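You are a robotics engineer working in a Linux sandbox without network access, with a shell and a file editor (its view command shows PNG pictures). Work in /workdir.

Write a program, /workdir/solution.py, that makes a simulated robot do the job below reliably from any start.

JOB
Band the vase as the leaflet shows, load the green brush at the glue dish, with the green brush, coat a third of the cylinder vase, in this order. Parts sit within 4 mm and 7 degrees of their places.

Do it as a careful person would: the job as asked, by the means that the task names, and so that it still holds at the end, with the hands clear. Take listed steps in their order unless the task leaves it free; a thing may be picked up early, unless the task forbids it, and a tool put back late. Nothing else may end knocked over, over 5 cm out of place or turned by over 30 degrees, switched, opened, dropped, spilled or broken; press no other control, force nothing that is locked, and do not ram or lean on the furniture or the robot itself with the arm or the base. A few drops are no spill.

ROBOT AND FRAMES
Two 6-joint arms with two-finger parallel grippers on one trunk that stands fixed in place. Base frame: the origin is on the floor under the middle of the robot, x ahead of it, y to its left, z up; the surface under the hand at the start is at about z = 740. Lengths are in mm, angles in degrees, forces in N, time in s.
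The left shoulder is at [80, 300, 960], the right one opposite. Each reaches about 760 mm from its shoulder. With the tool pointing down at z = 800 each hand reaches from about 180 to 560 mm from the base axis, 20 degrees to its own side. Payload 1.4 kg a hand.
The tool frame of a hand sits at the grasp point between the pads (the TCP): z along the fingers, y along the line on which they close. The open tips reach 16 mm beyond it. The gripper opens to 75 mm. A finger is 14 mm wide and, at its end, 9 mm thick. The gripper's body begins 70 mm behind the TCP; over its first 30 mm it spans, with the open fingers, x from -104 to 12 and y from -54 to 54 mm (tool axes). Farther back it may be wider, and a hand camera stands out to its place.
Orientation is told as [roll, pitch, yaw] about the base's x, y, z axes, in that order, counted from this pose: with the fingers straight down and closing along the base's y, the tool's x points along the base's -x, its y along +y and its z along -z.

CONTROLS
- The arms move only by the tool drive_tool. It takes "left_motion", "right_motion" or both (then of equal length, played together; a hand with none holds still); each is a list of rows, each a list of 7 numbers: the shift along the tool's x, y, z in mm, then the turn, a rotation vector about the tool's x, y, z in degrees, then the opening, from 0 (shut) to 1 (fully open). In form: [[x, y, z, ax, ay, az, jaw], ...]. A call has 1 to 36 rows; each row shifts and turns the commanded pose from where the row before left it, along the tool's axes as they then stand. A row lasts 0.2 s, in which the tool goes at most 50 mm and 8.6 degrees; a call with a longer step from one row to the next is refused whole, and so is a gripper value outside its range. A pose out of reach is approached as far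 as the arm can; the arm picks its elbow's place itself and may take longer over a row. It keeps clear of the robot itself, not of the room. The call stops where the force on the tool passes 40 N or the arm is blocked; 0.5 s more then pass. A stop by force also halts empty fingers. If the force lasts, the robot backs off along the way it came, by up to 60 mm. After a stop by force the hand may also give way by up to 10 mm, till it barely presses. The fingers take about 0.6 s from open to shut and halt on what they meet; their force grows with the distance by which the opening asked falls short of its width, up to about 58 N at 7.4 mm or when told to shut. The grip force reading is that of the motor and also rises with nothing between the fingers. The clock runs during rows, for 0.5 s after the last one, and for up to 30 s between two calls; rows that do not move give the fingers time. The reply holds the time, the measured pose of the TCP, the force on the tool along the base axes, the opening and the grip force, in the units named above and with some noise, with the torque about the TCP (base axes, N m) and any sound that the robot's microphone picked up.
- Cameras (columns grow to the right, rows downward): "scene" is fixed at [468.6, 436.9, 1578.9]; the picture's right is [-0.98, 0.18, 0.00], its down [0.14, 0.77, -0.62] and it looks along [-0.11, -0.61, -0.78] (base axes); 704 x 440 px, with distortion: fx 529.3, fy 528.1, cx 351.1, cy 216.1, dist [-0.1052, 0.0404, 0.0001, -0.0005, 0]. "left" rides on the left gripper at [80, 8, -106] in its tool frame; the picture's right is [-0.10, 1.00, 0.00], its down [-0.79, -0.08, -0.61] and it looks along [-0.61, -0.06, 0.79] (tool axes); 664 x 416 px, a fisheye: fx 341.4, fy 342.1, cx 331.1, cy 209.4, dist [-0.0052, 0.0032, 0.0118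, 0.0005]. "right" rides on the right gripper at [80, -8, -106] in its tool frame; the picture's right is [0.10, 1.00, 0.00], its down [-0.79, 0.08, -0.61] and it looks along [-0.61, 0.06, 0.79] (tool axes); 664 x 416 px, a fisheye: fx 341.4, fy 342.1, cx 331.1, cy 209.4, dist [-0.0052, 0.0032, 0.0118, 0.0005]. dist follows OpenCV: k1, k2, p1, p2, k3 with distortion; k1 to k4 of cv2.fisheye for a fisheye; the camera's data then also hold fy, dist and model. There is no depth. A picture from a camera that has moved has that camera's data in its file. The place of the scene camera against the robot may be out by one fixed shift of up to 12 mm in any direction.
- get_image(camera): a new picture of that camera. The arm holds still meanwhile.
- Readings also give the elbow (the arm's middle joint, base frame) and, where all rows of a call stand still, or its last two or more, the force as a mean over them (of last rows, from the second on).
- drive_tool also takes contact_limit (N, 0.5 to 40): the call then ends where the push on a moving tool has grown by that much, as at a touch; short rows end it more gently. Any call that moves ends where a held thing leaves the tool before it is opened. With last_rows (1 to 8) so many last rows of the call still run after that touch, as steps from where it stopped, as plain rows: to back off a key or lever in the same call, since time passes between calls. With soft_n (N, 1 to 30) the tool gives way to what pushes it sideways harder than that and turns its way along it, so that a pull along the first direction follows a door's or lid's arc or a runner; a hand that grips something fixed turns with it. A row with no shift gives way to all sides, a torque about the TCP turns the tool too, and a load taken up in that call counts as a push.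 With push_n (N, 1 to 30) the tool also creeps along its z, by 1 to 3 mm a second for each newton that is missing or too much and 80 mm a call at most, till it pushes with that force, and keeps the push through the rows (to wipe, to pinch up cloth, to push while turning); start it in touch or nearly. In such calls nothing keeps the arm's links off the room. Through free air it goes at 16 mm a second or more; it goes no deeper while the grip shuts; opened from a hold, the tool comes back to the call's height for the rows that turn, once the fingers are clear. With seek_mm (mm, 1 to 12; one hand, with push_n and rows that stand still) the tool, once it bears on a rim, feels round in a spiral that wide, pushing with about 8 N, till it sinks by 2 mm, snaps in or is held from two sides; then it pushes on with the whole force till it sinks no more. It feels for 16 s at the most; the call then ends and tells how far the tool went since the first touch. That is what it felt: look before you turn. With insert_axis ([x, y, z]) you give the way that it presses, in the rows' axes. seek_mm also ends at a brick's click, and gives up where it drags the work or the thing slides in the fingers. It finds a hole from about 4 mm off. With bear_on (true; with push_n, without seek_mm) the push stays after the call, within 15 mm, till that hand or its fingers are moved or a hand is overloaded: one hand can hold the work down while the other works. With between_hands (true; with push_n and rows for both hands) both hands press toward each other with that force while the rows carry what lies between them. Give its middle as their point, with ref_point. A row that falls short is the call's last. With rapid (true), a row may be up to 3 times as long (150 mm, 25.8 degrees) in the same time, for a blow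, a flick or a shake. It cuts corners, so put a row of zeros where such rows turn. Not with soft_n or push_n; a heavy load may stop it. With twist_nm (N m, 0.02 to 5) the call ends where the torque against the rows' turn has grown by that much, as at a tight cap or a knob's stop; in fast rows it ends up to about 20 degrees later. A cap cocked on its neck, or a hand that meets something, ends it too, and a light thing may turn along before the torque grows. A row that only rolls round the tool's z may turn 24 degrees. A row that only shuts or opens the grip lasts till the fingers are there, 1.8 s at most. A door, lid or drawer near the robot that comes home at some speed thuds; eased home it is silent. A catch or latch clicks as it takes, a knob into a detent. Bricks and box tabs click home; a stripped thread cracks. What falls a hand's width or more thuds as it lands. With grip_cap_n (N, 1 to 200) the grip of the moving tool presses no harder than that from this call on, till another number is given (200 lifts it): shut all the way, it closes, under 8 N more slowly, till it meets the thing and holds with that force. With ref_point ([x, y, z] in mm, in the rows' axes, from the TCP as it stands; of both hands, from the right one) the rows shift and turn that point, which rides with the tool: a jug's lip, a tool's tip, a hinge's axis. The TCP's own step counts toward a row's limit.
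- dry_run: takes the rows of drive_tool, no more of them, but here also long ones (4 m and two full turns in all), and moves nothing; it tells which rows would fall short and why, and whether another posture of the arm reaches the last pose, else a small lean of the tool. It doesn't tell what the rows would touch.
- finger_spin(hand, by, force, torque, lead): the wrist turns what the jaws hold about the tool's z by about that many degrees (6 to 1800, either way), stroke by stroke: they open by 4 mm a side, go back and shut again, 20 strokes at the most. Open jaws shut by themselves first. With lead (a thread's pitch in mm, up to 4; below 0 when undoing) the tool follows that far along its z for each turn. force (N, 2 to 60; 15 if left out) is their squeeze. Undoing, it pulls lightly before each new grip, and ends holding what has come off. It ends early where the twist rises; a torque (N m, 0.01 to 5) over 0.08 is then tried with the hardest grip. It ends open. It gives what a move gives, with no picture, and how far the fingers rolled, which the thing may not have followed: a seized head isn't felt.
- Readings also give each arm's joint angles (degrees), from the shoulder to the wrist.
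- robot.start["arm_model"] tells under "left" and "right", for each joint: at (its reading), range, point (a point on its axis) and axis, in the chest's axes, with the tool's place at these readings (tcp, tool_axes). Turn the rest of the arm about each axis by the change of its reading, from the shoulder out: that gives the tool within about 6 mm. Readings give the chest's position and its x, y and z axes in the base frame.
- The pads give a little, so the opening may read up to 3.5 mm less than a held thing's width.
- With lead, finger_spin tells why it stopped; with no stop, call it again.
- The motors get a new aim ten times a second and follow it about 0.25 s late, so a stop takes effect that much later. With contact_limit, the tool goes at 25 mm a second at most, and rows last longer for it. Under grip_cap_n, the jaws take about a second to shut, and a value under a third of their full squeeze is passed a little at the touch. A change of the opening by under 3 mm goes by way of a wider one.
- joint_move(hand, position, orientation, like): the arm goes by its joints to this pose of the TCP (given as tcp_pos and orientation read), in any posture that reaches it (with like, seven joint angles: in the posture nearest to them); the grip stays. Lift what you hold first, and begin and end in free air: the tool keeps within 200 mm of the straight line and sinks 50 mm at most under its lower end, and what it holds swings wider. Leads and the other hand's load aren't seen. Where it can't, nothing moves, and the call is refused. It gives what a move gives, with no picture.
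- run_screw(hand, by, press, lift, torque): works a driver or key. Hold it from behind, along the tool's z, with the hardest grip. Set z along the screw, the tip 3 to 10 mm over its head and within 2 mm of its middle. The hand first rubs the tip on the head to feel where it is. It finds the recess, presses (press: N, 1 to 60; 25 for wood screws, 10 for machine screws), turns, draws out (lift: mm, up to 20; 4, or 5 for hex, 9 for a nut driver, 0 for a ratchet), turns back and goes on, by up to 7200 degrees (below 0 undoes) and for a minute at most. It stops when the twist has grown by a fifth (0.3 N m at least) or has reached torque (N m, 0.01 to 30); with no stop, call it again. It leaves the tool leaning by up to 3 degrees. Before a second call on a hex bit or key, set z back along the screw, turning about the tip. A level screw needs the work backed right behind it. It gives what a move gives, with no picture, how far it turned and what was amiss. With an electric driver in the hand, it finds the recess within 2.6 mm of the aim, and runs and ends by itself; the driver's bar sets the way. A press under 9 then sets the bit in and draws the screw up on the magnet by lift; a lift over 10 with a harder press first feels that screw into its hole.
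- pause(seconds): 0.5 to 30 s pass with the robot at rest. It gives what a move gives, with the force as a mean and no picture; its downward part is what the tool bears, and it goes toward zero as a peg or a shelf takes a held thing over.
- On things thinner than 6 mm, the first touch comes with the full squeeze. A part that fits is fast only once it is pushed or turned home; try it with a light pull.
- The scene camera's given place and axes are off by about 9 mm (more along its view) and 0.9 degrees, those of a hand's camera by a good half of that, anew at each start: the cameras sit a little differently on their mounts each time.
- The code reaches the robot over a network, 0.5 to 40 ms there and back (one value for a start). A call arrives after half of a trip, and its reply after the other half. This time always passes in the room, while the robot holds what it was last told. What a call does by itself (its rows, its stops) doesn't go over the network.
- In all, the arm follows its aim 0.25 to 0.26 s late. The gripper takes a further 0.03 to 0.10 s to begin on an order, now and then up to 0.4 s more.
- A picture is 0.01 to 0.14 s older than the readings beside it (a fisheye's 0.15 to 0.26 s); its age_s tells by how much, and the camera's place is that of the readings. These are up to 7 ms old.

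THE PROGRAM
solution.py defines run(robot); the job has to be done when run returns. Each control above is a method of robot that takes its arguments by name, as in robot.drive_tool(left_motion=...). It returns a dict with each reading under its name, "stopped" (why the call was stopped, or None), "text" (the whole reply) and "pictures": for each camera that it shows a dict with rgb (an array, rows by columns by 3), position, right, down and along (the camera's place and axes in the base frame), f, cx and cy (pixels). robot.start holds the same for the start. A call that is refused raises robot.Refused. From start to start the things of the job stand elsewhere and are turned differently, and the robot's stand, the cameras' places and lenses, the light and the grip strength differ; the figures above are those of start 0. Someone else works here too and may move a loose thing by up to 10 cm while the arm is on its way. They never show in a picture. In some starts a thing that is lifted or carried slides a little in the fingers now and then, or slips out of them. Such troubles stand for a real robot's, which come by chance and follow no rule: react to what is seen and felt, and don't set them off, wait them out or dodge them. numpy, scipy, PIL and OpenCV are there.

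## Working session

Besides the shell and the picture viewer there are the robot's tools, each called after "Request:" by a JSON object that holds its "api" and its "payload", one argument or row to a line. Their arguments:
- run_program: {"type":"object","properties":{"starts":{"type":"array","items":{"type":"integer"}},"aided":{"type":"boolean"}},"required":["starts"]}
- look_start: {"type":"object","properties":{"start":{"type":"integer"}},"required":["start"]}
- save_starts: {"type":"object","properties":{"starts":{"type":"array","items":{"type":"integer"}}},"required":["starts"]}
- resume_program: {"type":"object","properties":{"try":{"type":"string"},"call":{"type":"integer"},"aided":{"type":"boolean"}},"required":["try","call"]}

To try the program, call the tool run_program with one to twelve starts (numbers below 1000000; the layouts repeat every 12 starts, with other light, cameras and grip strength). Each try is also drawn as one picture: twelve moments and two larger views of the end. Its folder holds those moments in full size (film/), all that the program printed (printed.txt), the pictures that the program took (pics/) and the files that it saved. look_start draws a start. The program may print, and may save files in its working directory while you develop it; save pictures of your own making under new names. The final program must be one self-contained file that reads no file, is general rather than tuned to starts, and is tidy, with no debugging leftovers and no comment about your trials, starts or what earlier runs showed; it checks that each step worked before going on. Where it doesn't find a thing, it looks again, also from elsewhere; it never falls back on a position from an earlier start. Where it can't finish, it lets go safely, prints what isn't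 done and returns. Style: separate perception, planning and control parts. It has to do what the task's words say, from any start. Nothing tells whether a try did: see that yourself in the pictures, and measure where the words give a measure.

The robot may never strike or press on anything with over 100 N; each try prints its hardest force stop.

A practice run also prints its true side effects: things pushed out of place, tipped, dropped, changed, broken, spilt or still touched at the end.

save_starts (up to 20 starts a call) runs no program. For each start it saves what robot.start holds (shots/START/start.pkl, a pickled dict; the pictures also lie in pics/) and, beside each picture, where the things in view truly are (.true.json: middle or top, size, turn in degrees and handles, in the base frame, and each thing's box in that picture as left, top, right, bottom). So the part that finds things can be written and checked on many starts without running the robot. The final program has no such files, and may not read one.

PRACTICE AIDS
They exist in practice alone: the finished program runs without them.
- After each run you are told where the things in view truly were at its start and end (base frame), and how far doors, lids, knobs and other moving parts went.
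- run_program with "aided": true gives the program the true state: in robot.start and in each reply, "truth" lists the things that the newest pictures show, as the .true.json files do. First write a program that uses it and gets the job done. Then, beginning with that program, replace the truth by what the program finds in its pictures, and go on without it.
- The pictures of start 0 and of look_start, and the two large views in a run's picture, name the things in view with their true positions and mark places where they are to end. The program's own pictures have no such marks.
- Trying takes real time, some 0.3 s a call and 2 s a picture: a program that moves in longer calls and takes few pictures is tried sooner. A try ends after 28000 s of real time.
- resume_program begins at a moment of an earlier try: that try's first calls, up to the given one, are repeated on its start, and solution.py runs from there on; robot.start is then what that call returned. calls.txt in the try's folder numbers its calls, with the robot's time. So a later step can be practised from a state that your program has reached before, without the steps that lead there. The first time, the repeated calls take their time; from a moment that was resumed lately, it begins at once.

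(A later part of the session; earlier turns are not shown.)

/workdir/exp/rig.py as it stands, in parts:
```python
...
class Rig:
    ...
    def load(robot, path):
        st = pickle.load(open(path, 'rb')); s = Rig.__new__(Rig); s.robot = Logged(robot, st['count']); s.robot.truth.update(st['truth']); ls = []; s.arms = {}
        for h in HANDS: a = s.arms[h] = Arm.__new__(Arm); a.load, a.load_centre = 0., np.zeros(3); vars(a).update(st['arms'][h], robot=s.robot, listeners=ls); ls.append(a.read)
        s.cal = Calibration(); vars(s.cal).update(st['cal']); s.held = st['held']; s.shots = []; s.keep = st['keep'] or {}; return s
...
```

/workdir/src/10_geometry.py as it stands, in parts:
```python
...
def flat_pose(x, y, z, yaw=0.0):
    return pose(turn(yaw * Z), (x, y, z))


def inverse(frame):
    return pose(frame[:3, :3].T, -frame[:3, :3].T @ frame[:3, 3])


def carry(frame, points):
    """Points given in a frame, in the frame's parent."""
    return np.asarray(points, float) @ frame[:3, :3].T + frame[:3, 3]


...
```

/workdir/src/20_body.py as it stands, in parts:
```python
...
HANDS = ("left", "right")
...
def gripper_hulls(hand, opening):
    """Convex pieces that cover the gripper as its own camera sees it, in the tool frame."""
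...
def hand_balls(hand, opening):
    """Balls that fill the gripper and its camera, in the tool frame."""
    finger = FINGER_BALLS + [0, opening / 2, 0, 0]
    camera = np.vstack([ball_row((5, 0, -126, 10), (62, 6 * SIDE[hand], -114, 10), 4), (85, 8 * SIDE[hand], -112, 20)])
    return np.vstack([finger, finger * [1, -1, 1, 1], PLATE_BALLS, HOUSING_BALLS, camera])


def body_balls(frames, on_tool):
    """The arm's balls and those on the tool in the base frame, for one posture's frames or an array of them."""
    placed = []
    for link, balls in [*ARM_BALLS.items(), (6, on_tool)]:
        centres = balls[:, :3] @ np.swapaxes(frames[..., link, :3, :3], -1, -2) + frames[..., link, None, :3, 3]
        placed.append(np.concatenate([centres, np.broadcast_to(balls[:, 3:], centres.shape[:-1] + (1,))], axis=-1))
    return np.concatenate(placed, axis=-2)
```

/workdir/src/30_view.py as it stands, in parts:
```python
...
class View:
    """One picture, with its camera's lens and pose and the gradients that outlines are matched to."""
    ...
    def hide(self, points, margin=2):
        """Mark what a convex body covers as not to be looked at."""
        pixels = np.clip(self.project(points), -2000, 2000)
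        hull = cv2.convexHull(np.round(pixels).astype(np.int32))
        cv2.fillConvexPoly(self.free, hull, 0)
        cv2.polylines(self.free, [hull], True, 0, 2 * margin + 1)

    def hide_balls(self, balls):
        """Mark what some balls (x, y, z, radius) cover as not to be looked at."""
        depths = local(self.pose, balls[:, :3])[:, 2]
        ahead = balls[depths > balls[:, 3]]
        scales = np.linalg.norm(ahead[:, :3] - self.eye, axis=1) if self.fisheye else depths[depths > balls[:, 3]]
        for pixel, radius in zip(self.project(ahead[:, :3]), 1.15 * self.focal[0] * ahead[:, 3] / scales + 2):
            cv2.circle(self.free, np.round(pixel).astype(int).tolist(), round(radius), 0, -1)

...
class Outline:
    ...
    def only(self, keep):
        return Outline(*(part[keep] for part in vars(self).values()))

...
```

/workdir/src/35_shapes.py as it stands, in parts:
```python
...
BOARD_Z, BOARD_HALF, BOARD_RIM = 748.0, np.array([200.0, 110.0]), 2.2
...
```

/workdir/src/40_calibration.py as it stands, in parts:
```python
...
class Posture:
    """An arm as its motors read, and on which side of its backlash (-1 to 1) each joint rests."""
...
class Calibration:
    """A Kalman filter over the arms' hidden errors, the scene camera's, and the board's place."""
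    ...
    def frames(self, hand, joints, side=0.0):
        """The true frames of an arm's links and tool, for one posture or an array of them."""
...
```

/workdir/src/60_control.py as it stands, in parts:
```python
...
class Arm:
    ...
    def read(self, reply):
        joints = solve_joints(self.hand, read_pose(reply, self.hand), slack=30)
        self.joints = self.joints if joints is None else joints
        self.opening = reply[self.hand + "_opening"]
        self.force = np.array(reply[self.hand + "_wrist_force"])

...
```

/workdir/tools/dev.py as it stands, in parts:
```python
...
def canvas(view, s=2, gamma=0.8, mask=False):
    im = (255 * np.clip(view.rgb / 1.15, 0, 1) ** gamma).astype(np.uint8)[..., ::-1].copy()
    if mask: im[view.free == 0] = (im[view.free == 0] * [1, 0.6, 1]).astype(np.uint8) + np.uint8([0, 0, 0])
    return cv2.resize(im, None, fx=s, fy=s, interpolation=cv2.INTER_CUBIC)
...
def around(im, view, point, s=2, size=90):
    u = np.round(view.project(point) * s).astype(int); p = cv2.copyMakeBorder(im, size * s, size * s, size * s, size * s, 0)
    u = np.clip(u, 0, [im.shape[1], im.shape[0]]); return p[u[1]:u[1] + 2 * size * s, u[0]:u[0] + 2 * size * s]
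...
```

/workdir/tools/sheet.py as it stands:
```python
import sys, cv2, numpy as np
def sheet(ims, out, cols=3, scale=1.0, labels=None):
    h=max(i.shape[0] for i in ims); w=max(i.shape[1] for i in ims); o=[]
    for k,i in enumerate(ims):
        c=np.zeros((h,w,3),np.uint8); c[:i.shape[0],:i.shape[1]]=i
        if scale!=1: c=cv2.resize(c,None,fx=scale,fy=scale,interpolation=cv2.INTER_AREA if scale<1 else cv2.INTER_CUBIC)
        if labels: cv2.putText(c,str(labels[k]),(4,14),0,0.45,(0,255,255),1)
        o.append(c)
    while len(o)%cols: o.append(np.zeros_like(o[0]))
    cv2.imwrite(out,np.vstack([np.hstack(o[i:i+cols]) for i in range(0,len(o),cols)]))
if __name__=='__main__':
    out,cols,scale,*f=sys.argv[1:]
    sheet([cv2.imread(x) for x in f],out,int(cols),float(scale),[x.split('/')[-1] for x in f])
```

View /tmp/s.png

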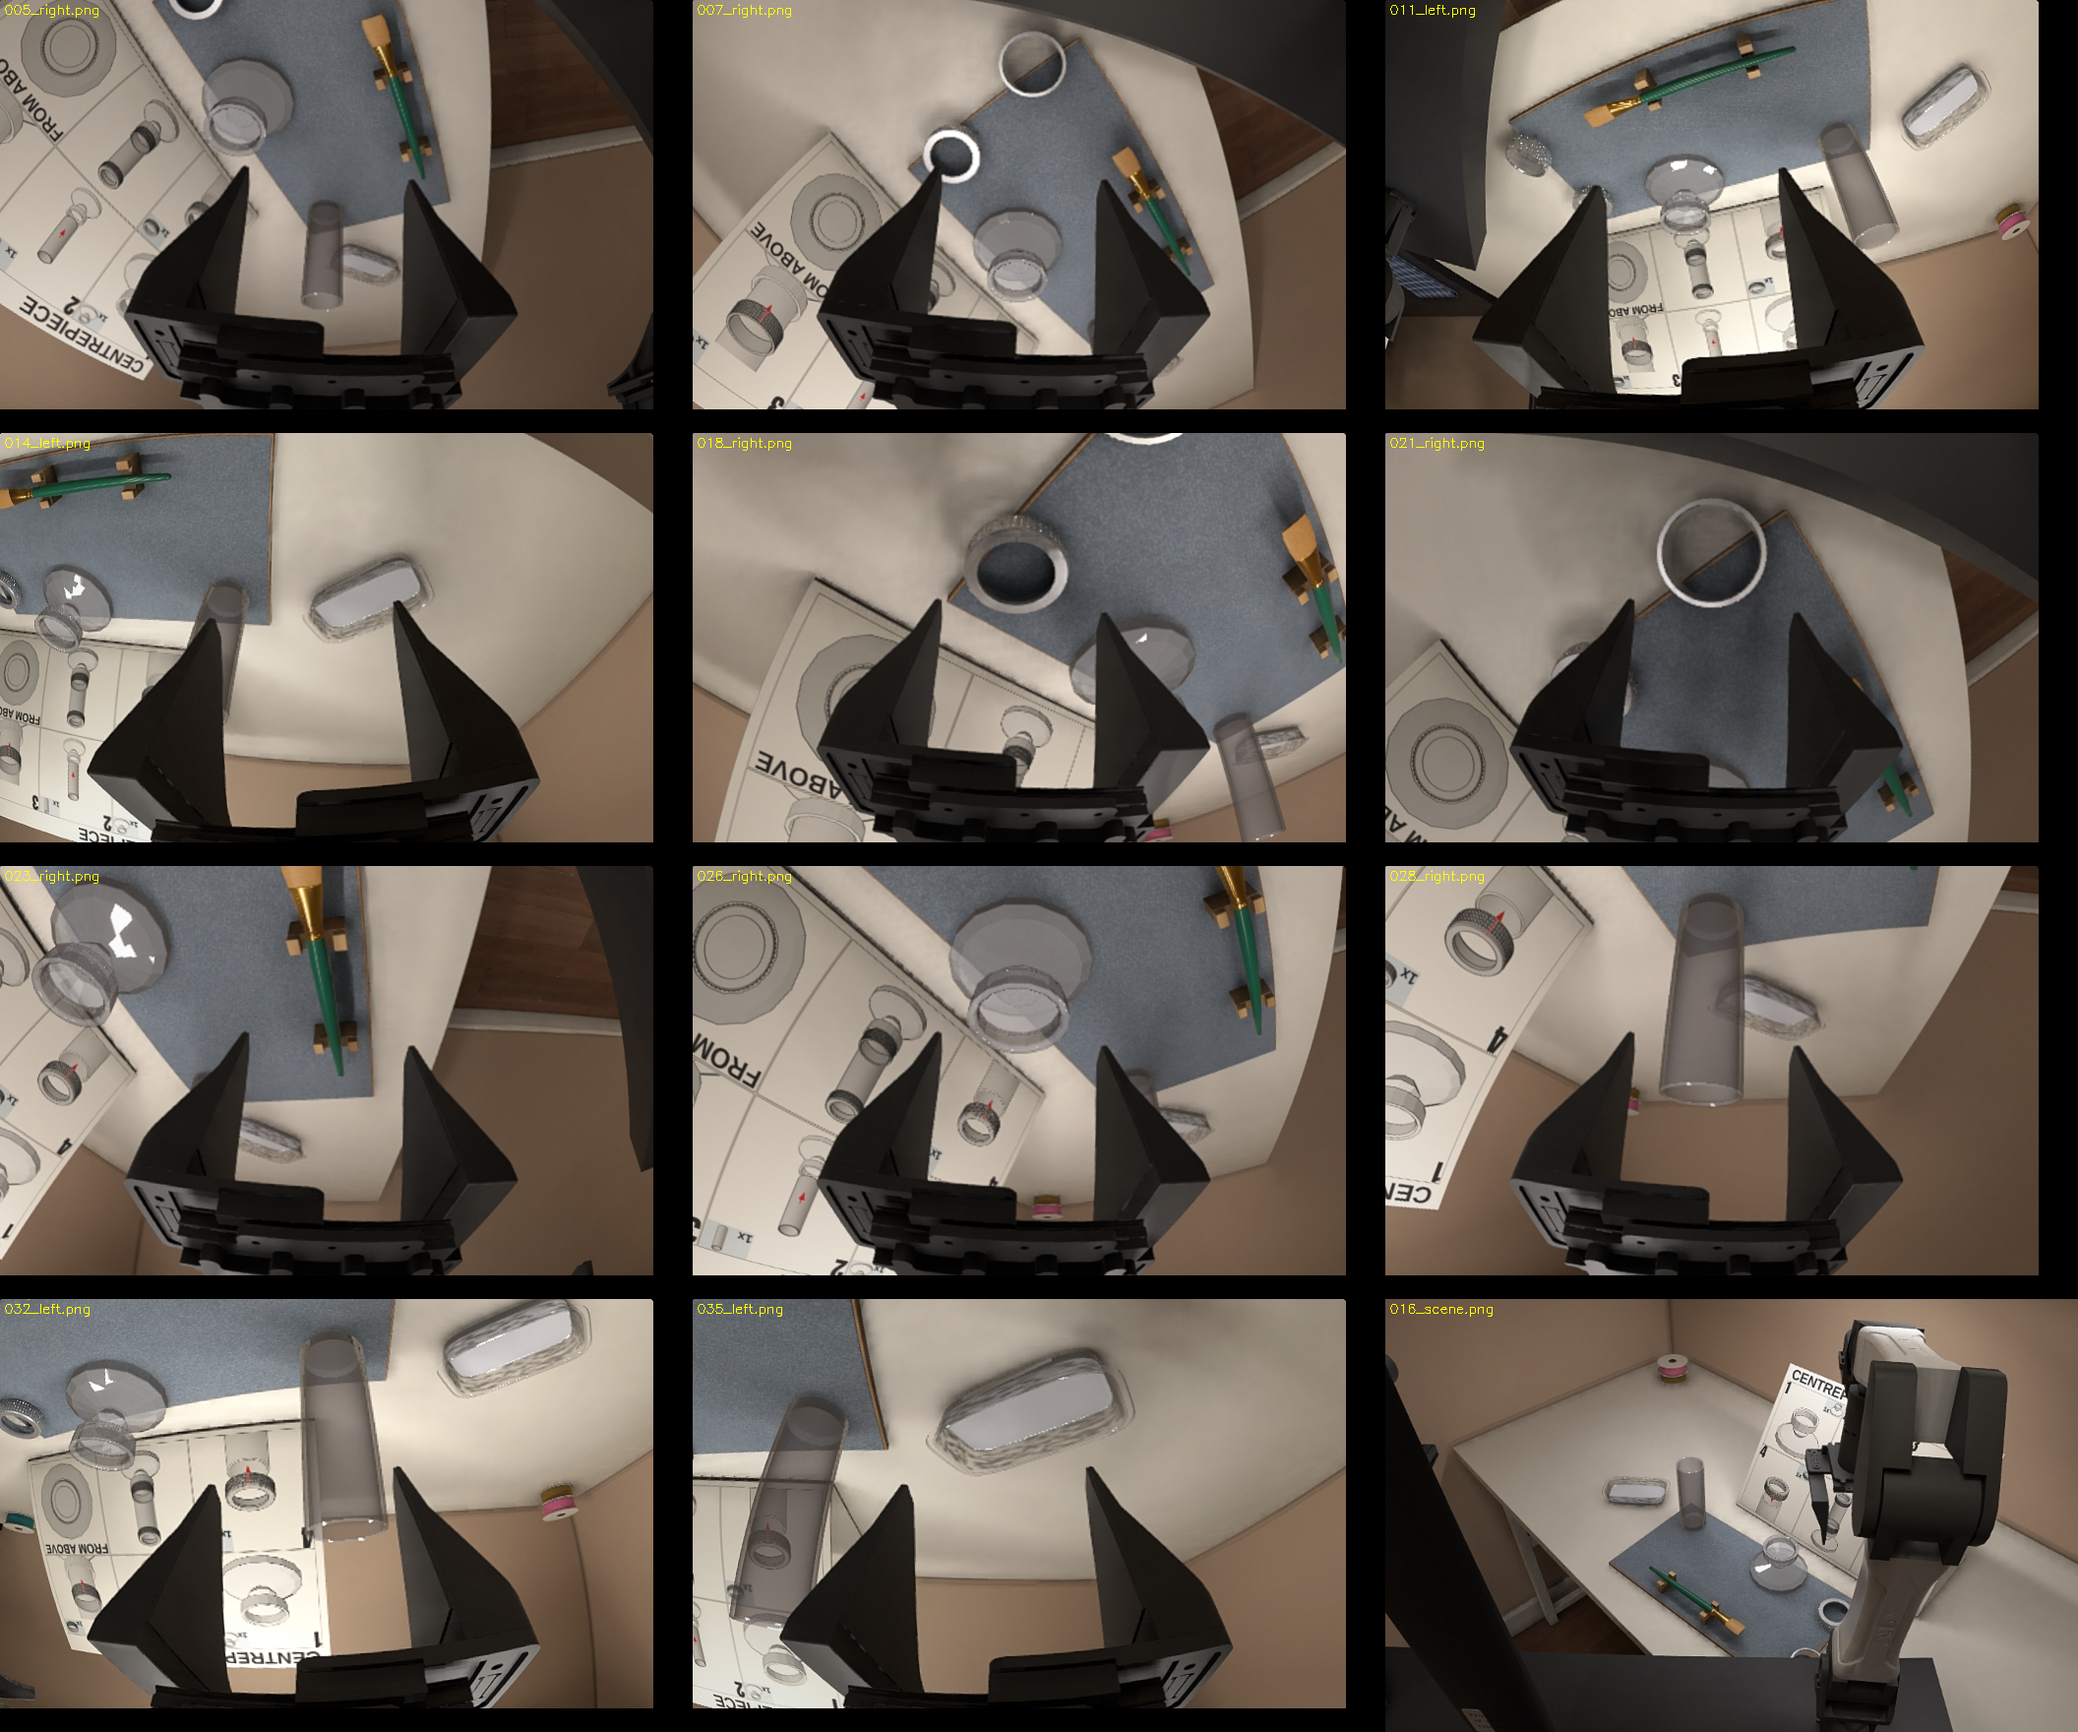

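```bash
cd /workdir && cat >> tools/dev.py <<'EOF'

NAMES = dict(pedestal='pedestal', vase='cylinder vase', wide='wide', lipped='lipped', brush='green brush', dish='dish', leaflet='leaflet', board='project board')
def pick_truth(truths, n):
    return next((t for k, t in truths.items() if NAMES[n] in k), None)
def load_pic(path):
    p = json.load(open(path[:-4] + '.json')); p['rgb'] = cv2.imread(path)[..., ::-1]; return p
def load_run(folder, only=None):
    """views of a rig run, with poses, masks and the truth restated in the run's own gauge"""
    shots, log, cal = pickle.load(open(folder + '/shots.pkl', 'rb')); C = Calibration(); vars(C).update(cal)
    files = sorted(f for f in glob.glob(folder + '/pics/*.png') if not os.path.basename(f).startswith('000_'))[-len(shots):]
    truths = {}; out = []
    for s in shots[::-1]:
        for t in s['truth'] or []: truths[t['name']] = t
    for s, f in zip(shots, files):
        for t in s['truth'] or []: truths[t['name']] = t
        if only and not only(s): continue
        v = View(load_pic(f)); v.pose = s['pose']; v.shot = s; v.label = s['label']; v.cam = s['cam']; v.file = f; v.truths = dict(truths); v.cal = C
        for h in HANDS:
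            P = Posture(**s['postures'][h])
            if h == s['cam']:
                for hull in gripper_hulls(h, P.opening): v.hide(carry(s['tools'][h], hull))
            else: v.hide_balls(body_balls(C.frames(h, P.joints), hand_balls(h, P.opening)))
        out.append(v)
    return out, C
def true_pose(v, n):
    """upright pose of a thing's centre in the gauge of the run"""
    B = pick_truth(v.truths, 'board'); t = pick_truth(v.truths, n)
    G = v.cal.board @ inverse(flat_pose(*B['centre'][:2], BOARD_Z, B['yaw']))
    return G @ flat_pose(*t['centre'], t['yaw']), t['tilt']
EOF
cat > /tmp/v1.py <<'EOF'
exec(open('/workdir/tools/dev.py').read())
name = sys.argv[1]; size = int(sys.argv[2]); s = int(sys.argv[3]); ims = []
for i in range(36, 48):
    vs, C = load_run(f'/workdir/runs/021_start{i}', lambda s: s['label'] == name)
    for v in vs[:1]:
        F, tilt = true_pose(v, name); ims.append(around(canvas(v, s, 0.9), v, F[:3, 3], s, size))
sheet(ims, '/tmp/s.png', 4)
EOF
python /tmp/v1.py wide 75 3; cp /tmp/s.png /tmp/s1.png; python /tmp/v1.py lipped 75 3; python -c "
import pickle
s=pickle.load(open('/workdir/runs/021_start36/shots.pkl','rb'))[0]
for t in s[4]['truth']: print(t)"
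```

```text
{'name': 'glass pedestal', 'centre': [410.0, -245.0, 780.0], 'size': [104.0, 104.0, 64.0], 'yaw': 48.0, 'tilt': 0, 'foot_top_z': [748.0, 812.0]}
{'name': 'cylinder vase', 'centre': [534.0, -84.0, 820.0], 'size': [50.0, 50.0, 145.0], 'yaw': -95.0, 'tilt': 0, 'foot_top_z': [748.0, 893.0]}
{'name': 'wide rhinestone band', 'centre': [208.0, -277.0, 757.0], 'size': [58.0, 58.0, 20.0], 'yaw': -142.0, 'tilt': 15, 'foot_top_z': [738.0, 776.0]}
{'name': 'lipped rhinestone band', 'centre': [310.0, -334.0, 756.0], 'size': [58.0, 58.0, 16.0], 'yaw': -101.0, 'tilt': 0, 'foot_top_z': [748.0, 764.0]}
{'name': 'green brush', 'centre': [331.0, -97.0, 771.0], 'size': [212.0, 21.0, 12.0], 'yaw': -130.0, 'tilt': 1, 'foot_top_z': [764.0, 779.0]}
{'name': 'glue dish', 'centre': [621.0, 40.0, 753.0], 'size': [64.0, 128.0, 26.0], 'yaw': -3.0, 'tilt': 0, 'foot_top_z': [740.0, 766.0]}
{'name': 'vase leaflet', 'centre': [526.0, -386.0, 873.0], 'size': [420.0, 193.0, 265.0], 'yaw': -132.0, 'tilt': 0, 'foot_top_z': [740.0, 1005.0]}
{'name': 'vase project board', 'centre': [385.0, -158.0, 756.0], 'size': [400.0, 220.0, 32.0], 'yaw': -130.0, 'tilt': 0, 'foot_top_z': [740.0, 772.0]}
```

View /tmp/s1.png

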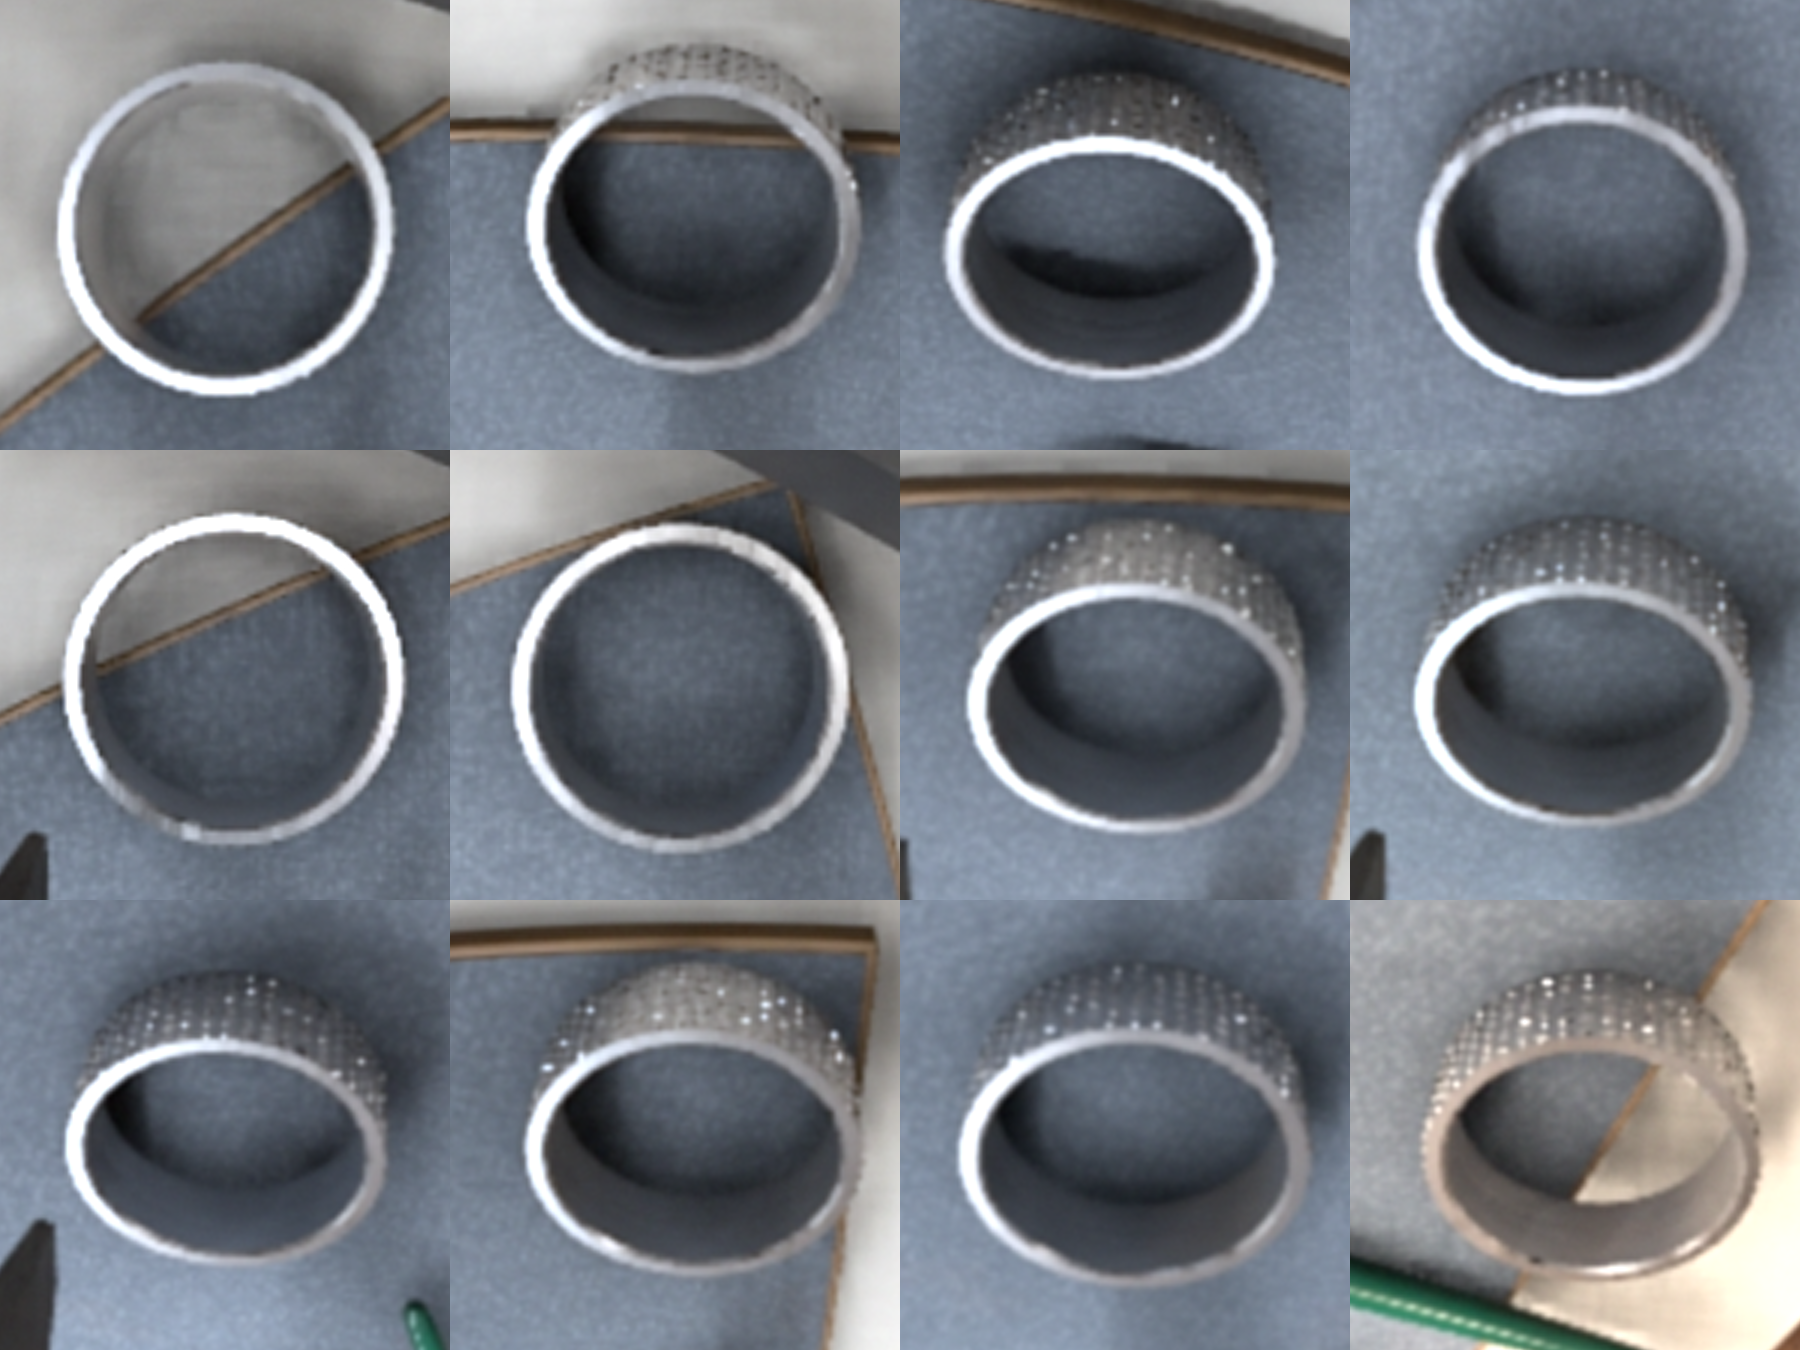

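View /tmp/s.png

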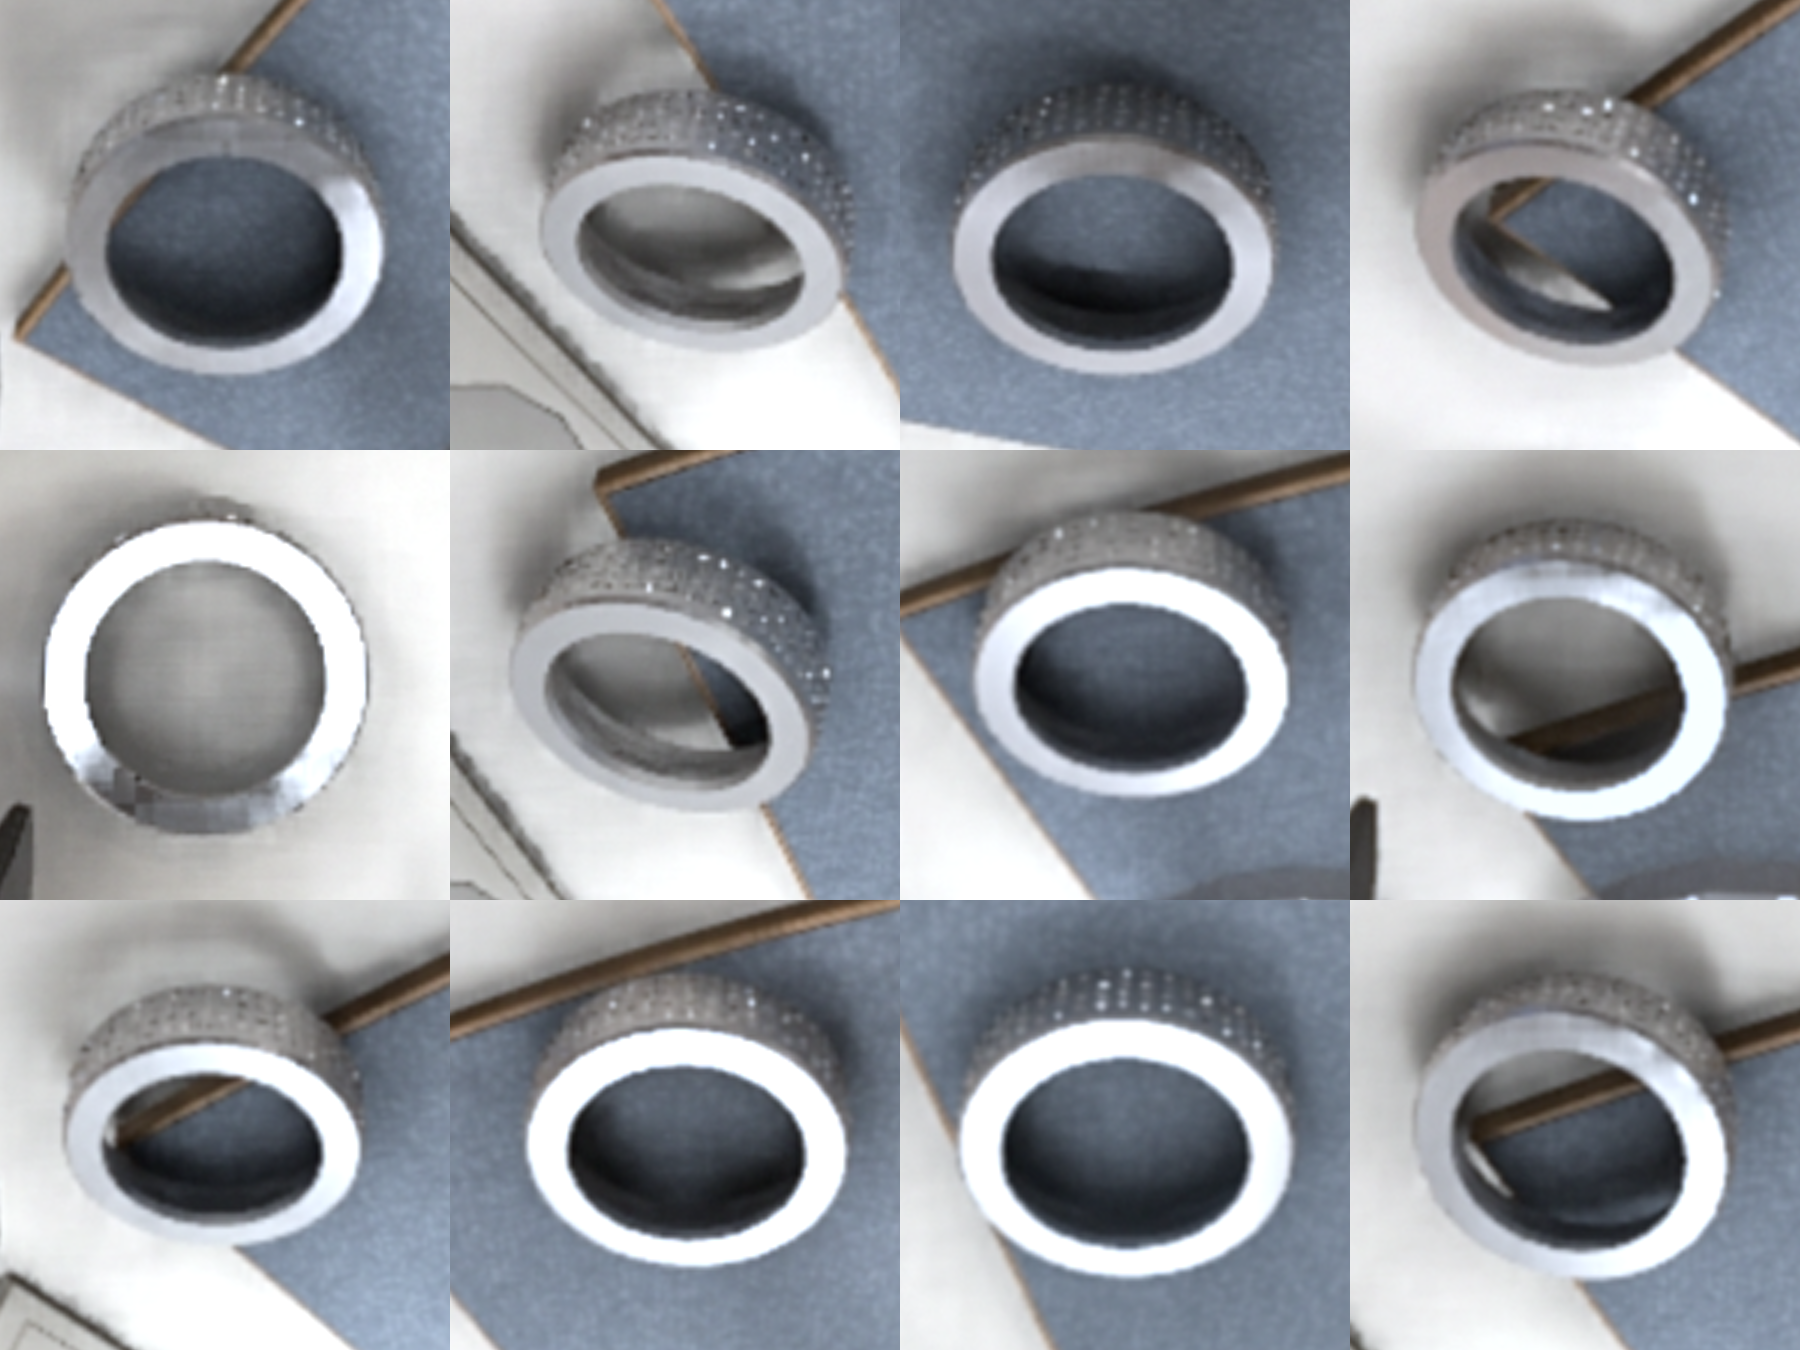

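```bash
cd /workdir && python /tmp/v1.py pedestal 110 2; cp /tmp/s.png /tmp/s1.png; python /tmp/v1.py vase 130 2;  cp /tmp/s.png /tmp/s2.png
```

```text
(no output)
```

View /tmp/s1.png

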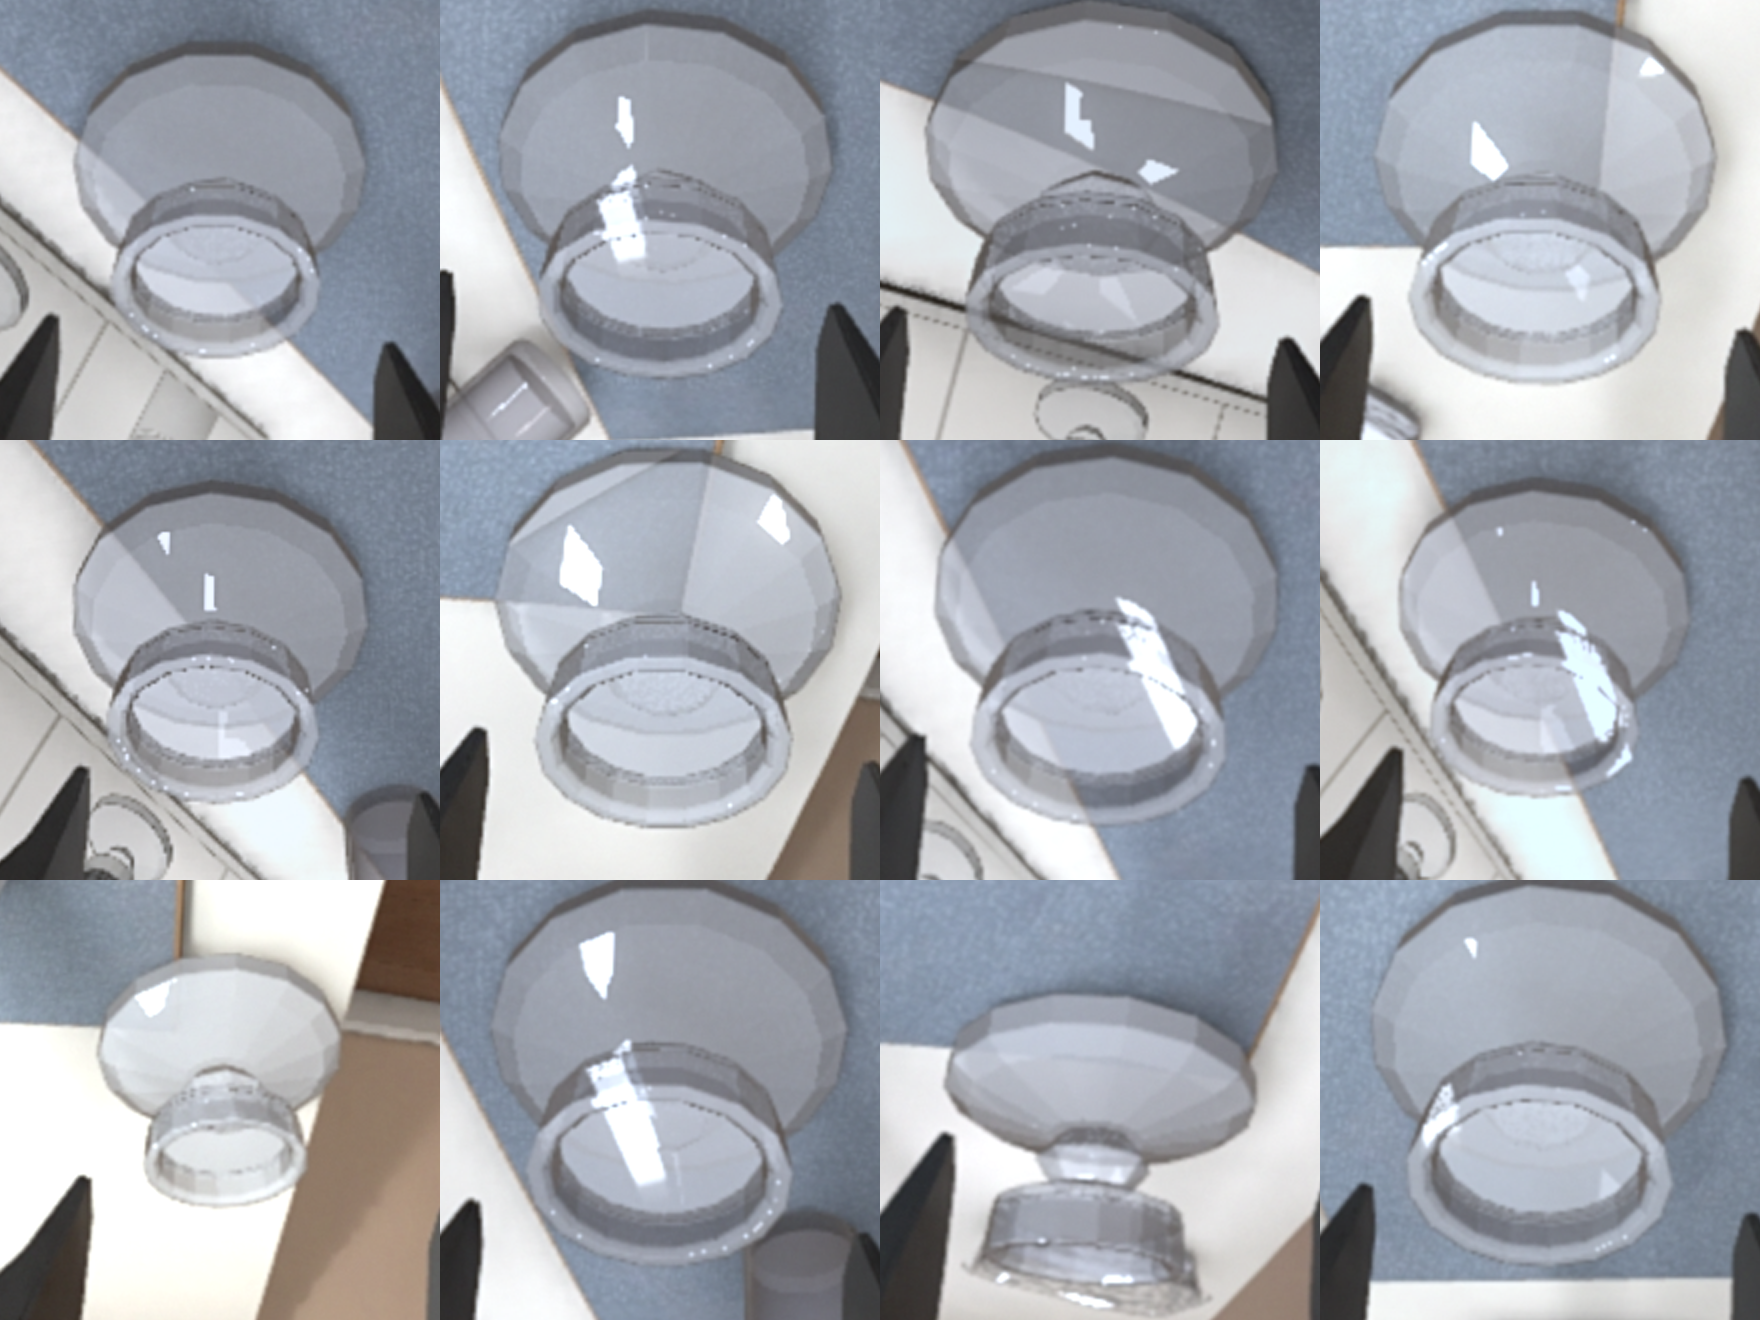

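View /tmp/s2.png

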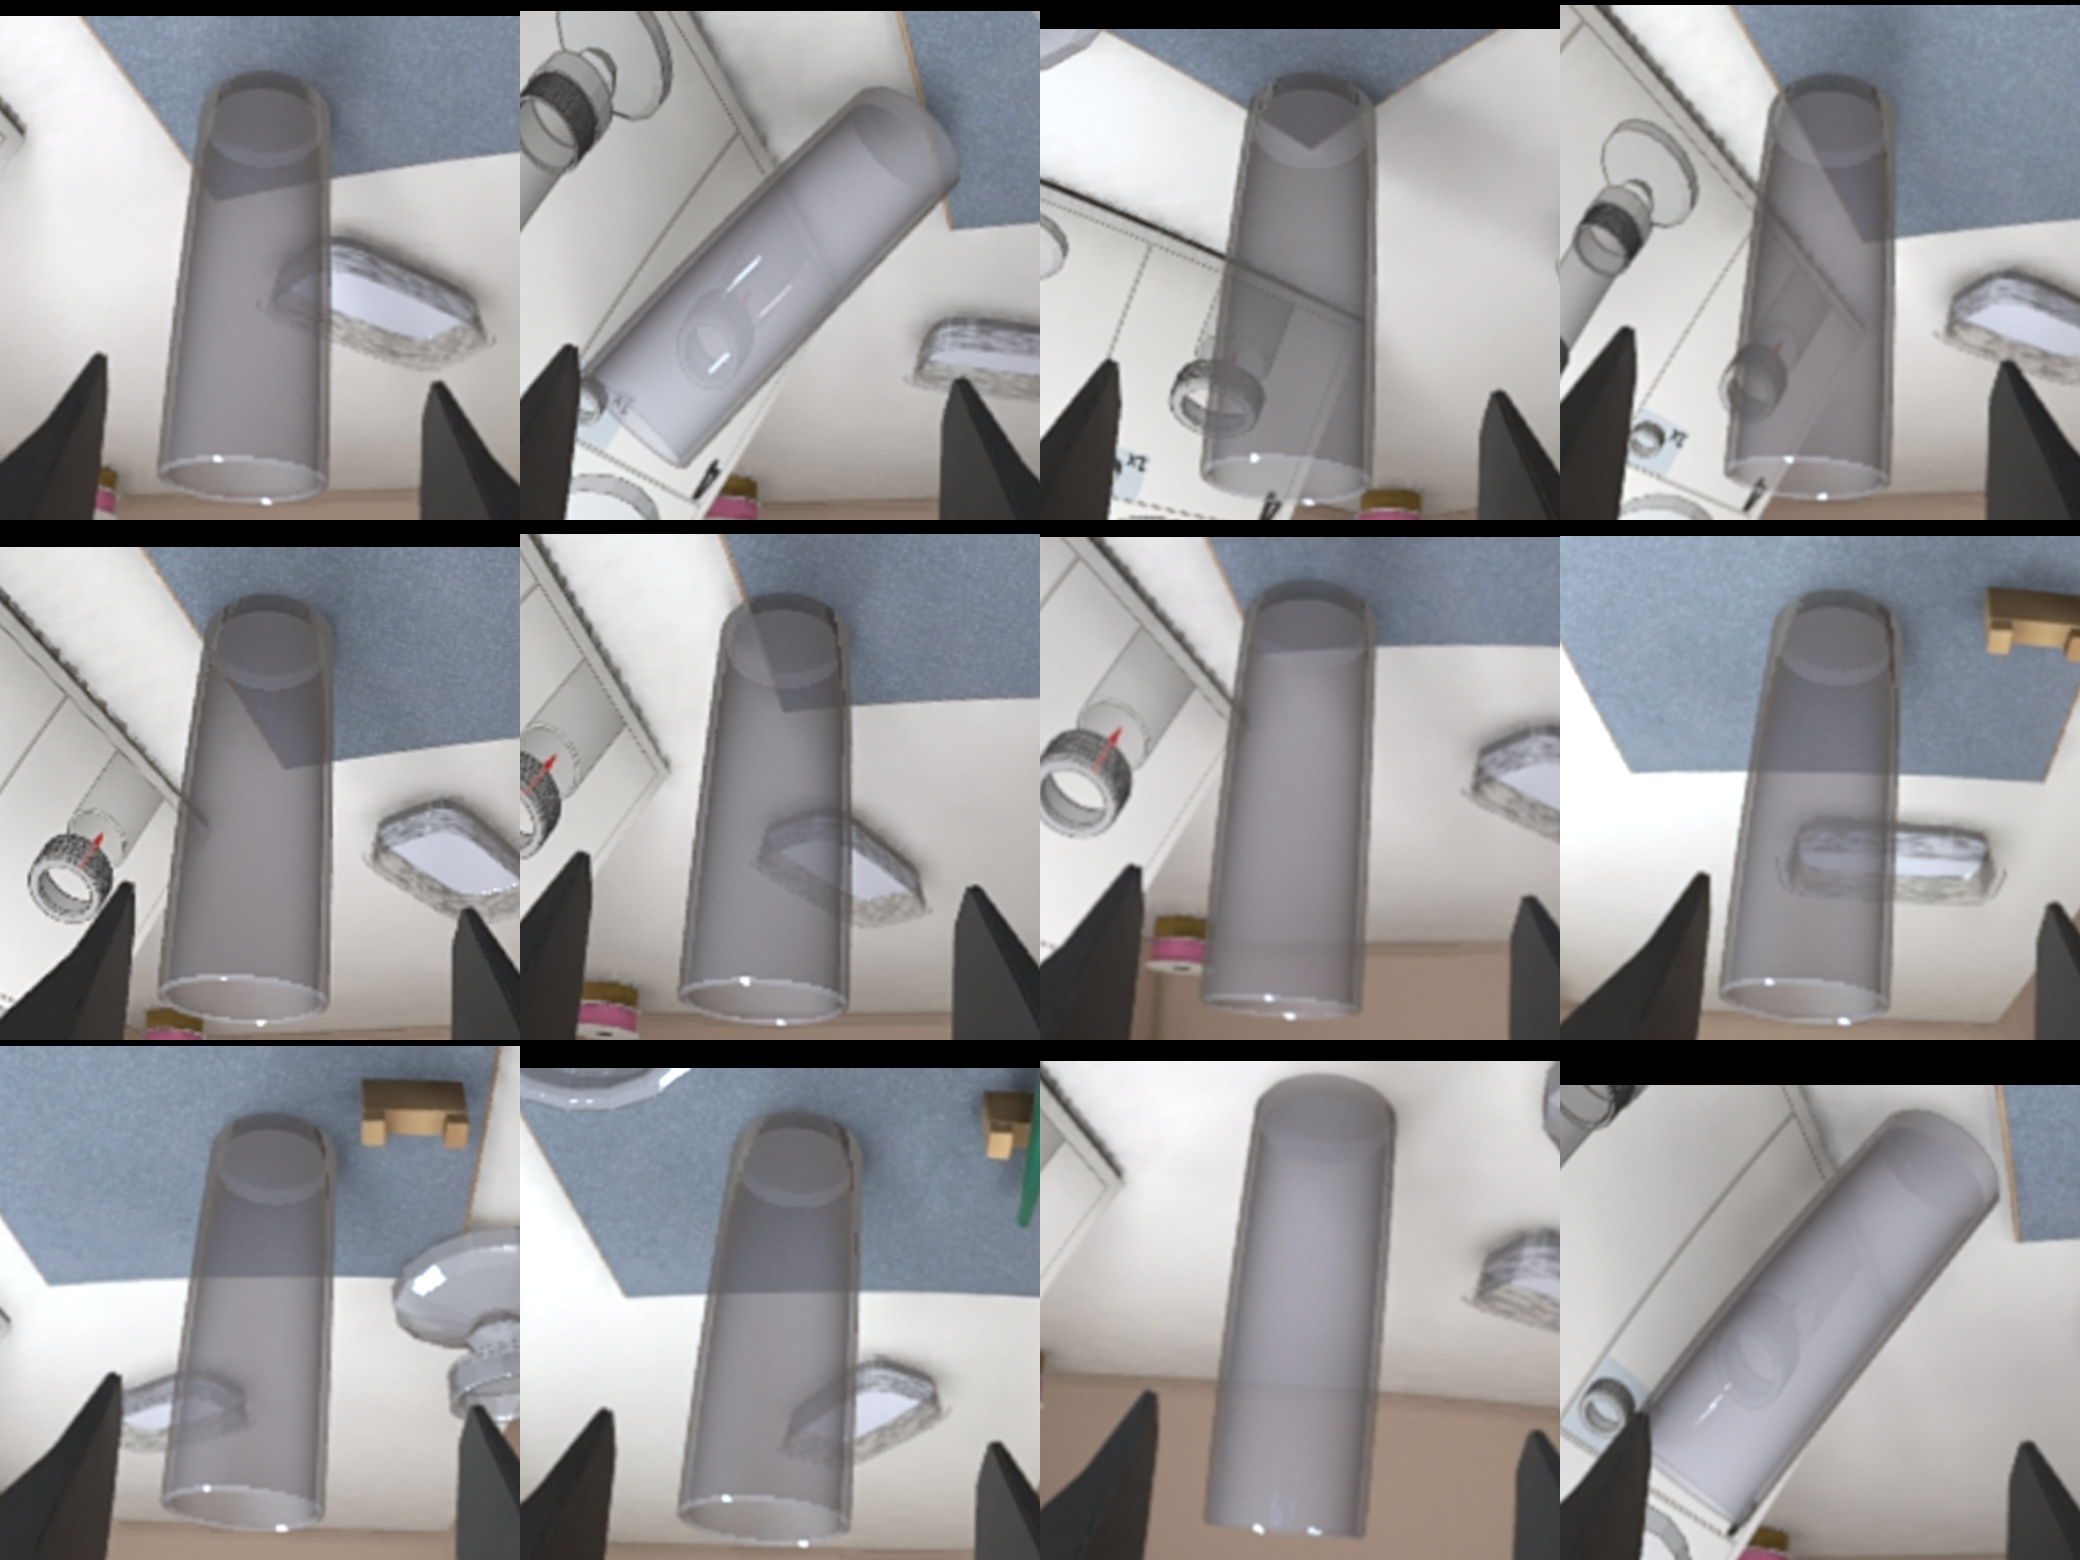

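```bash
cd /workdir && python /tmp/v1.py dish 115 2; cp /tmp/s.png /tmp/s1.png; python /tmp/v1.py brush 170 1;  cp /tmp/s.png /tmp/s2.png
```

```text
(no output)
```

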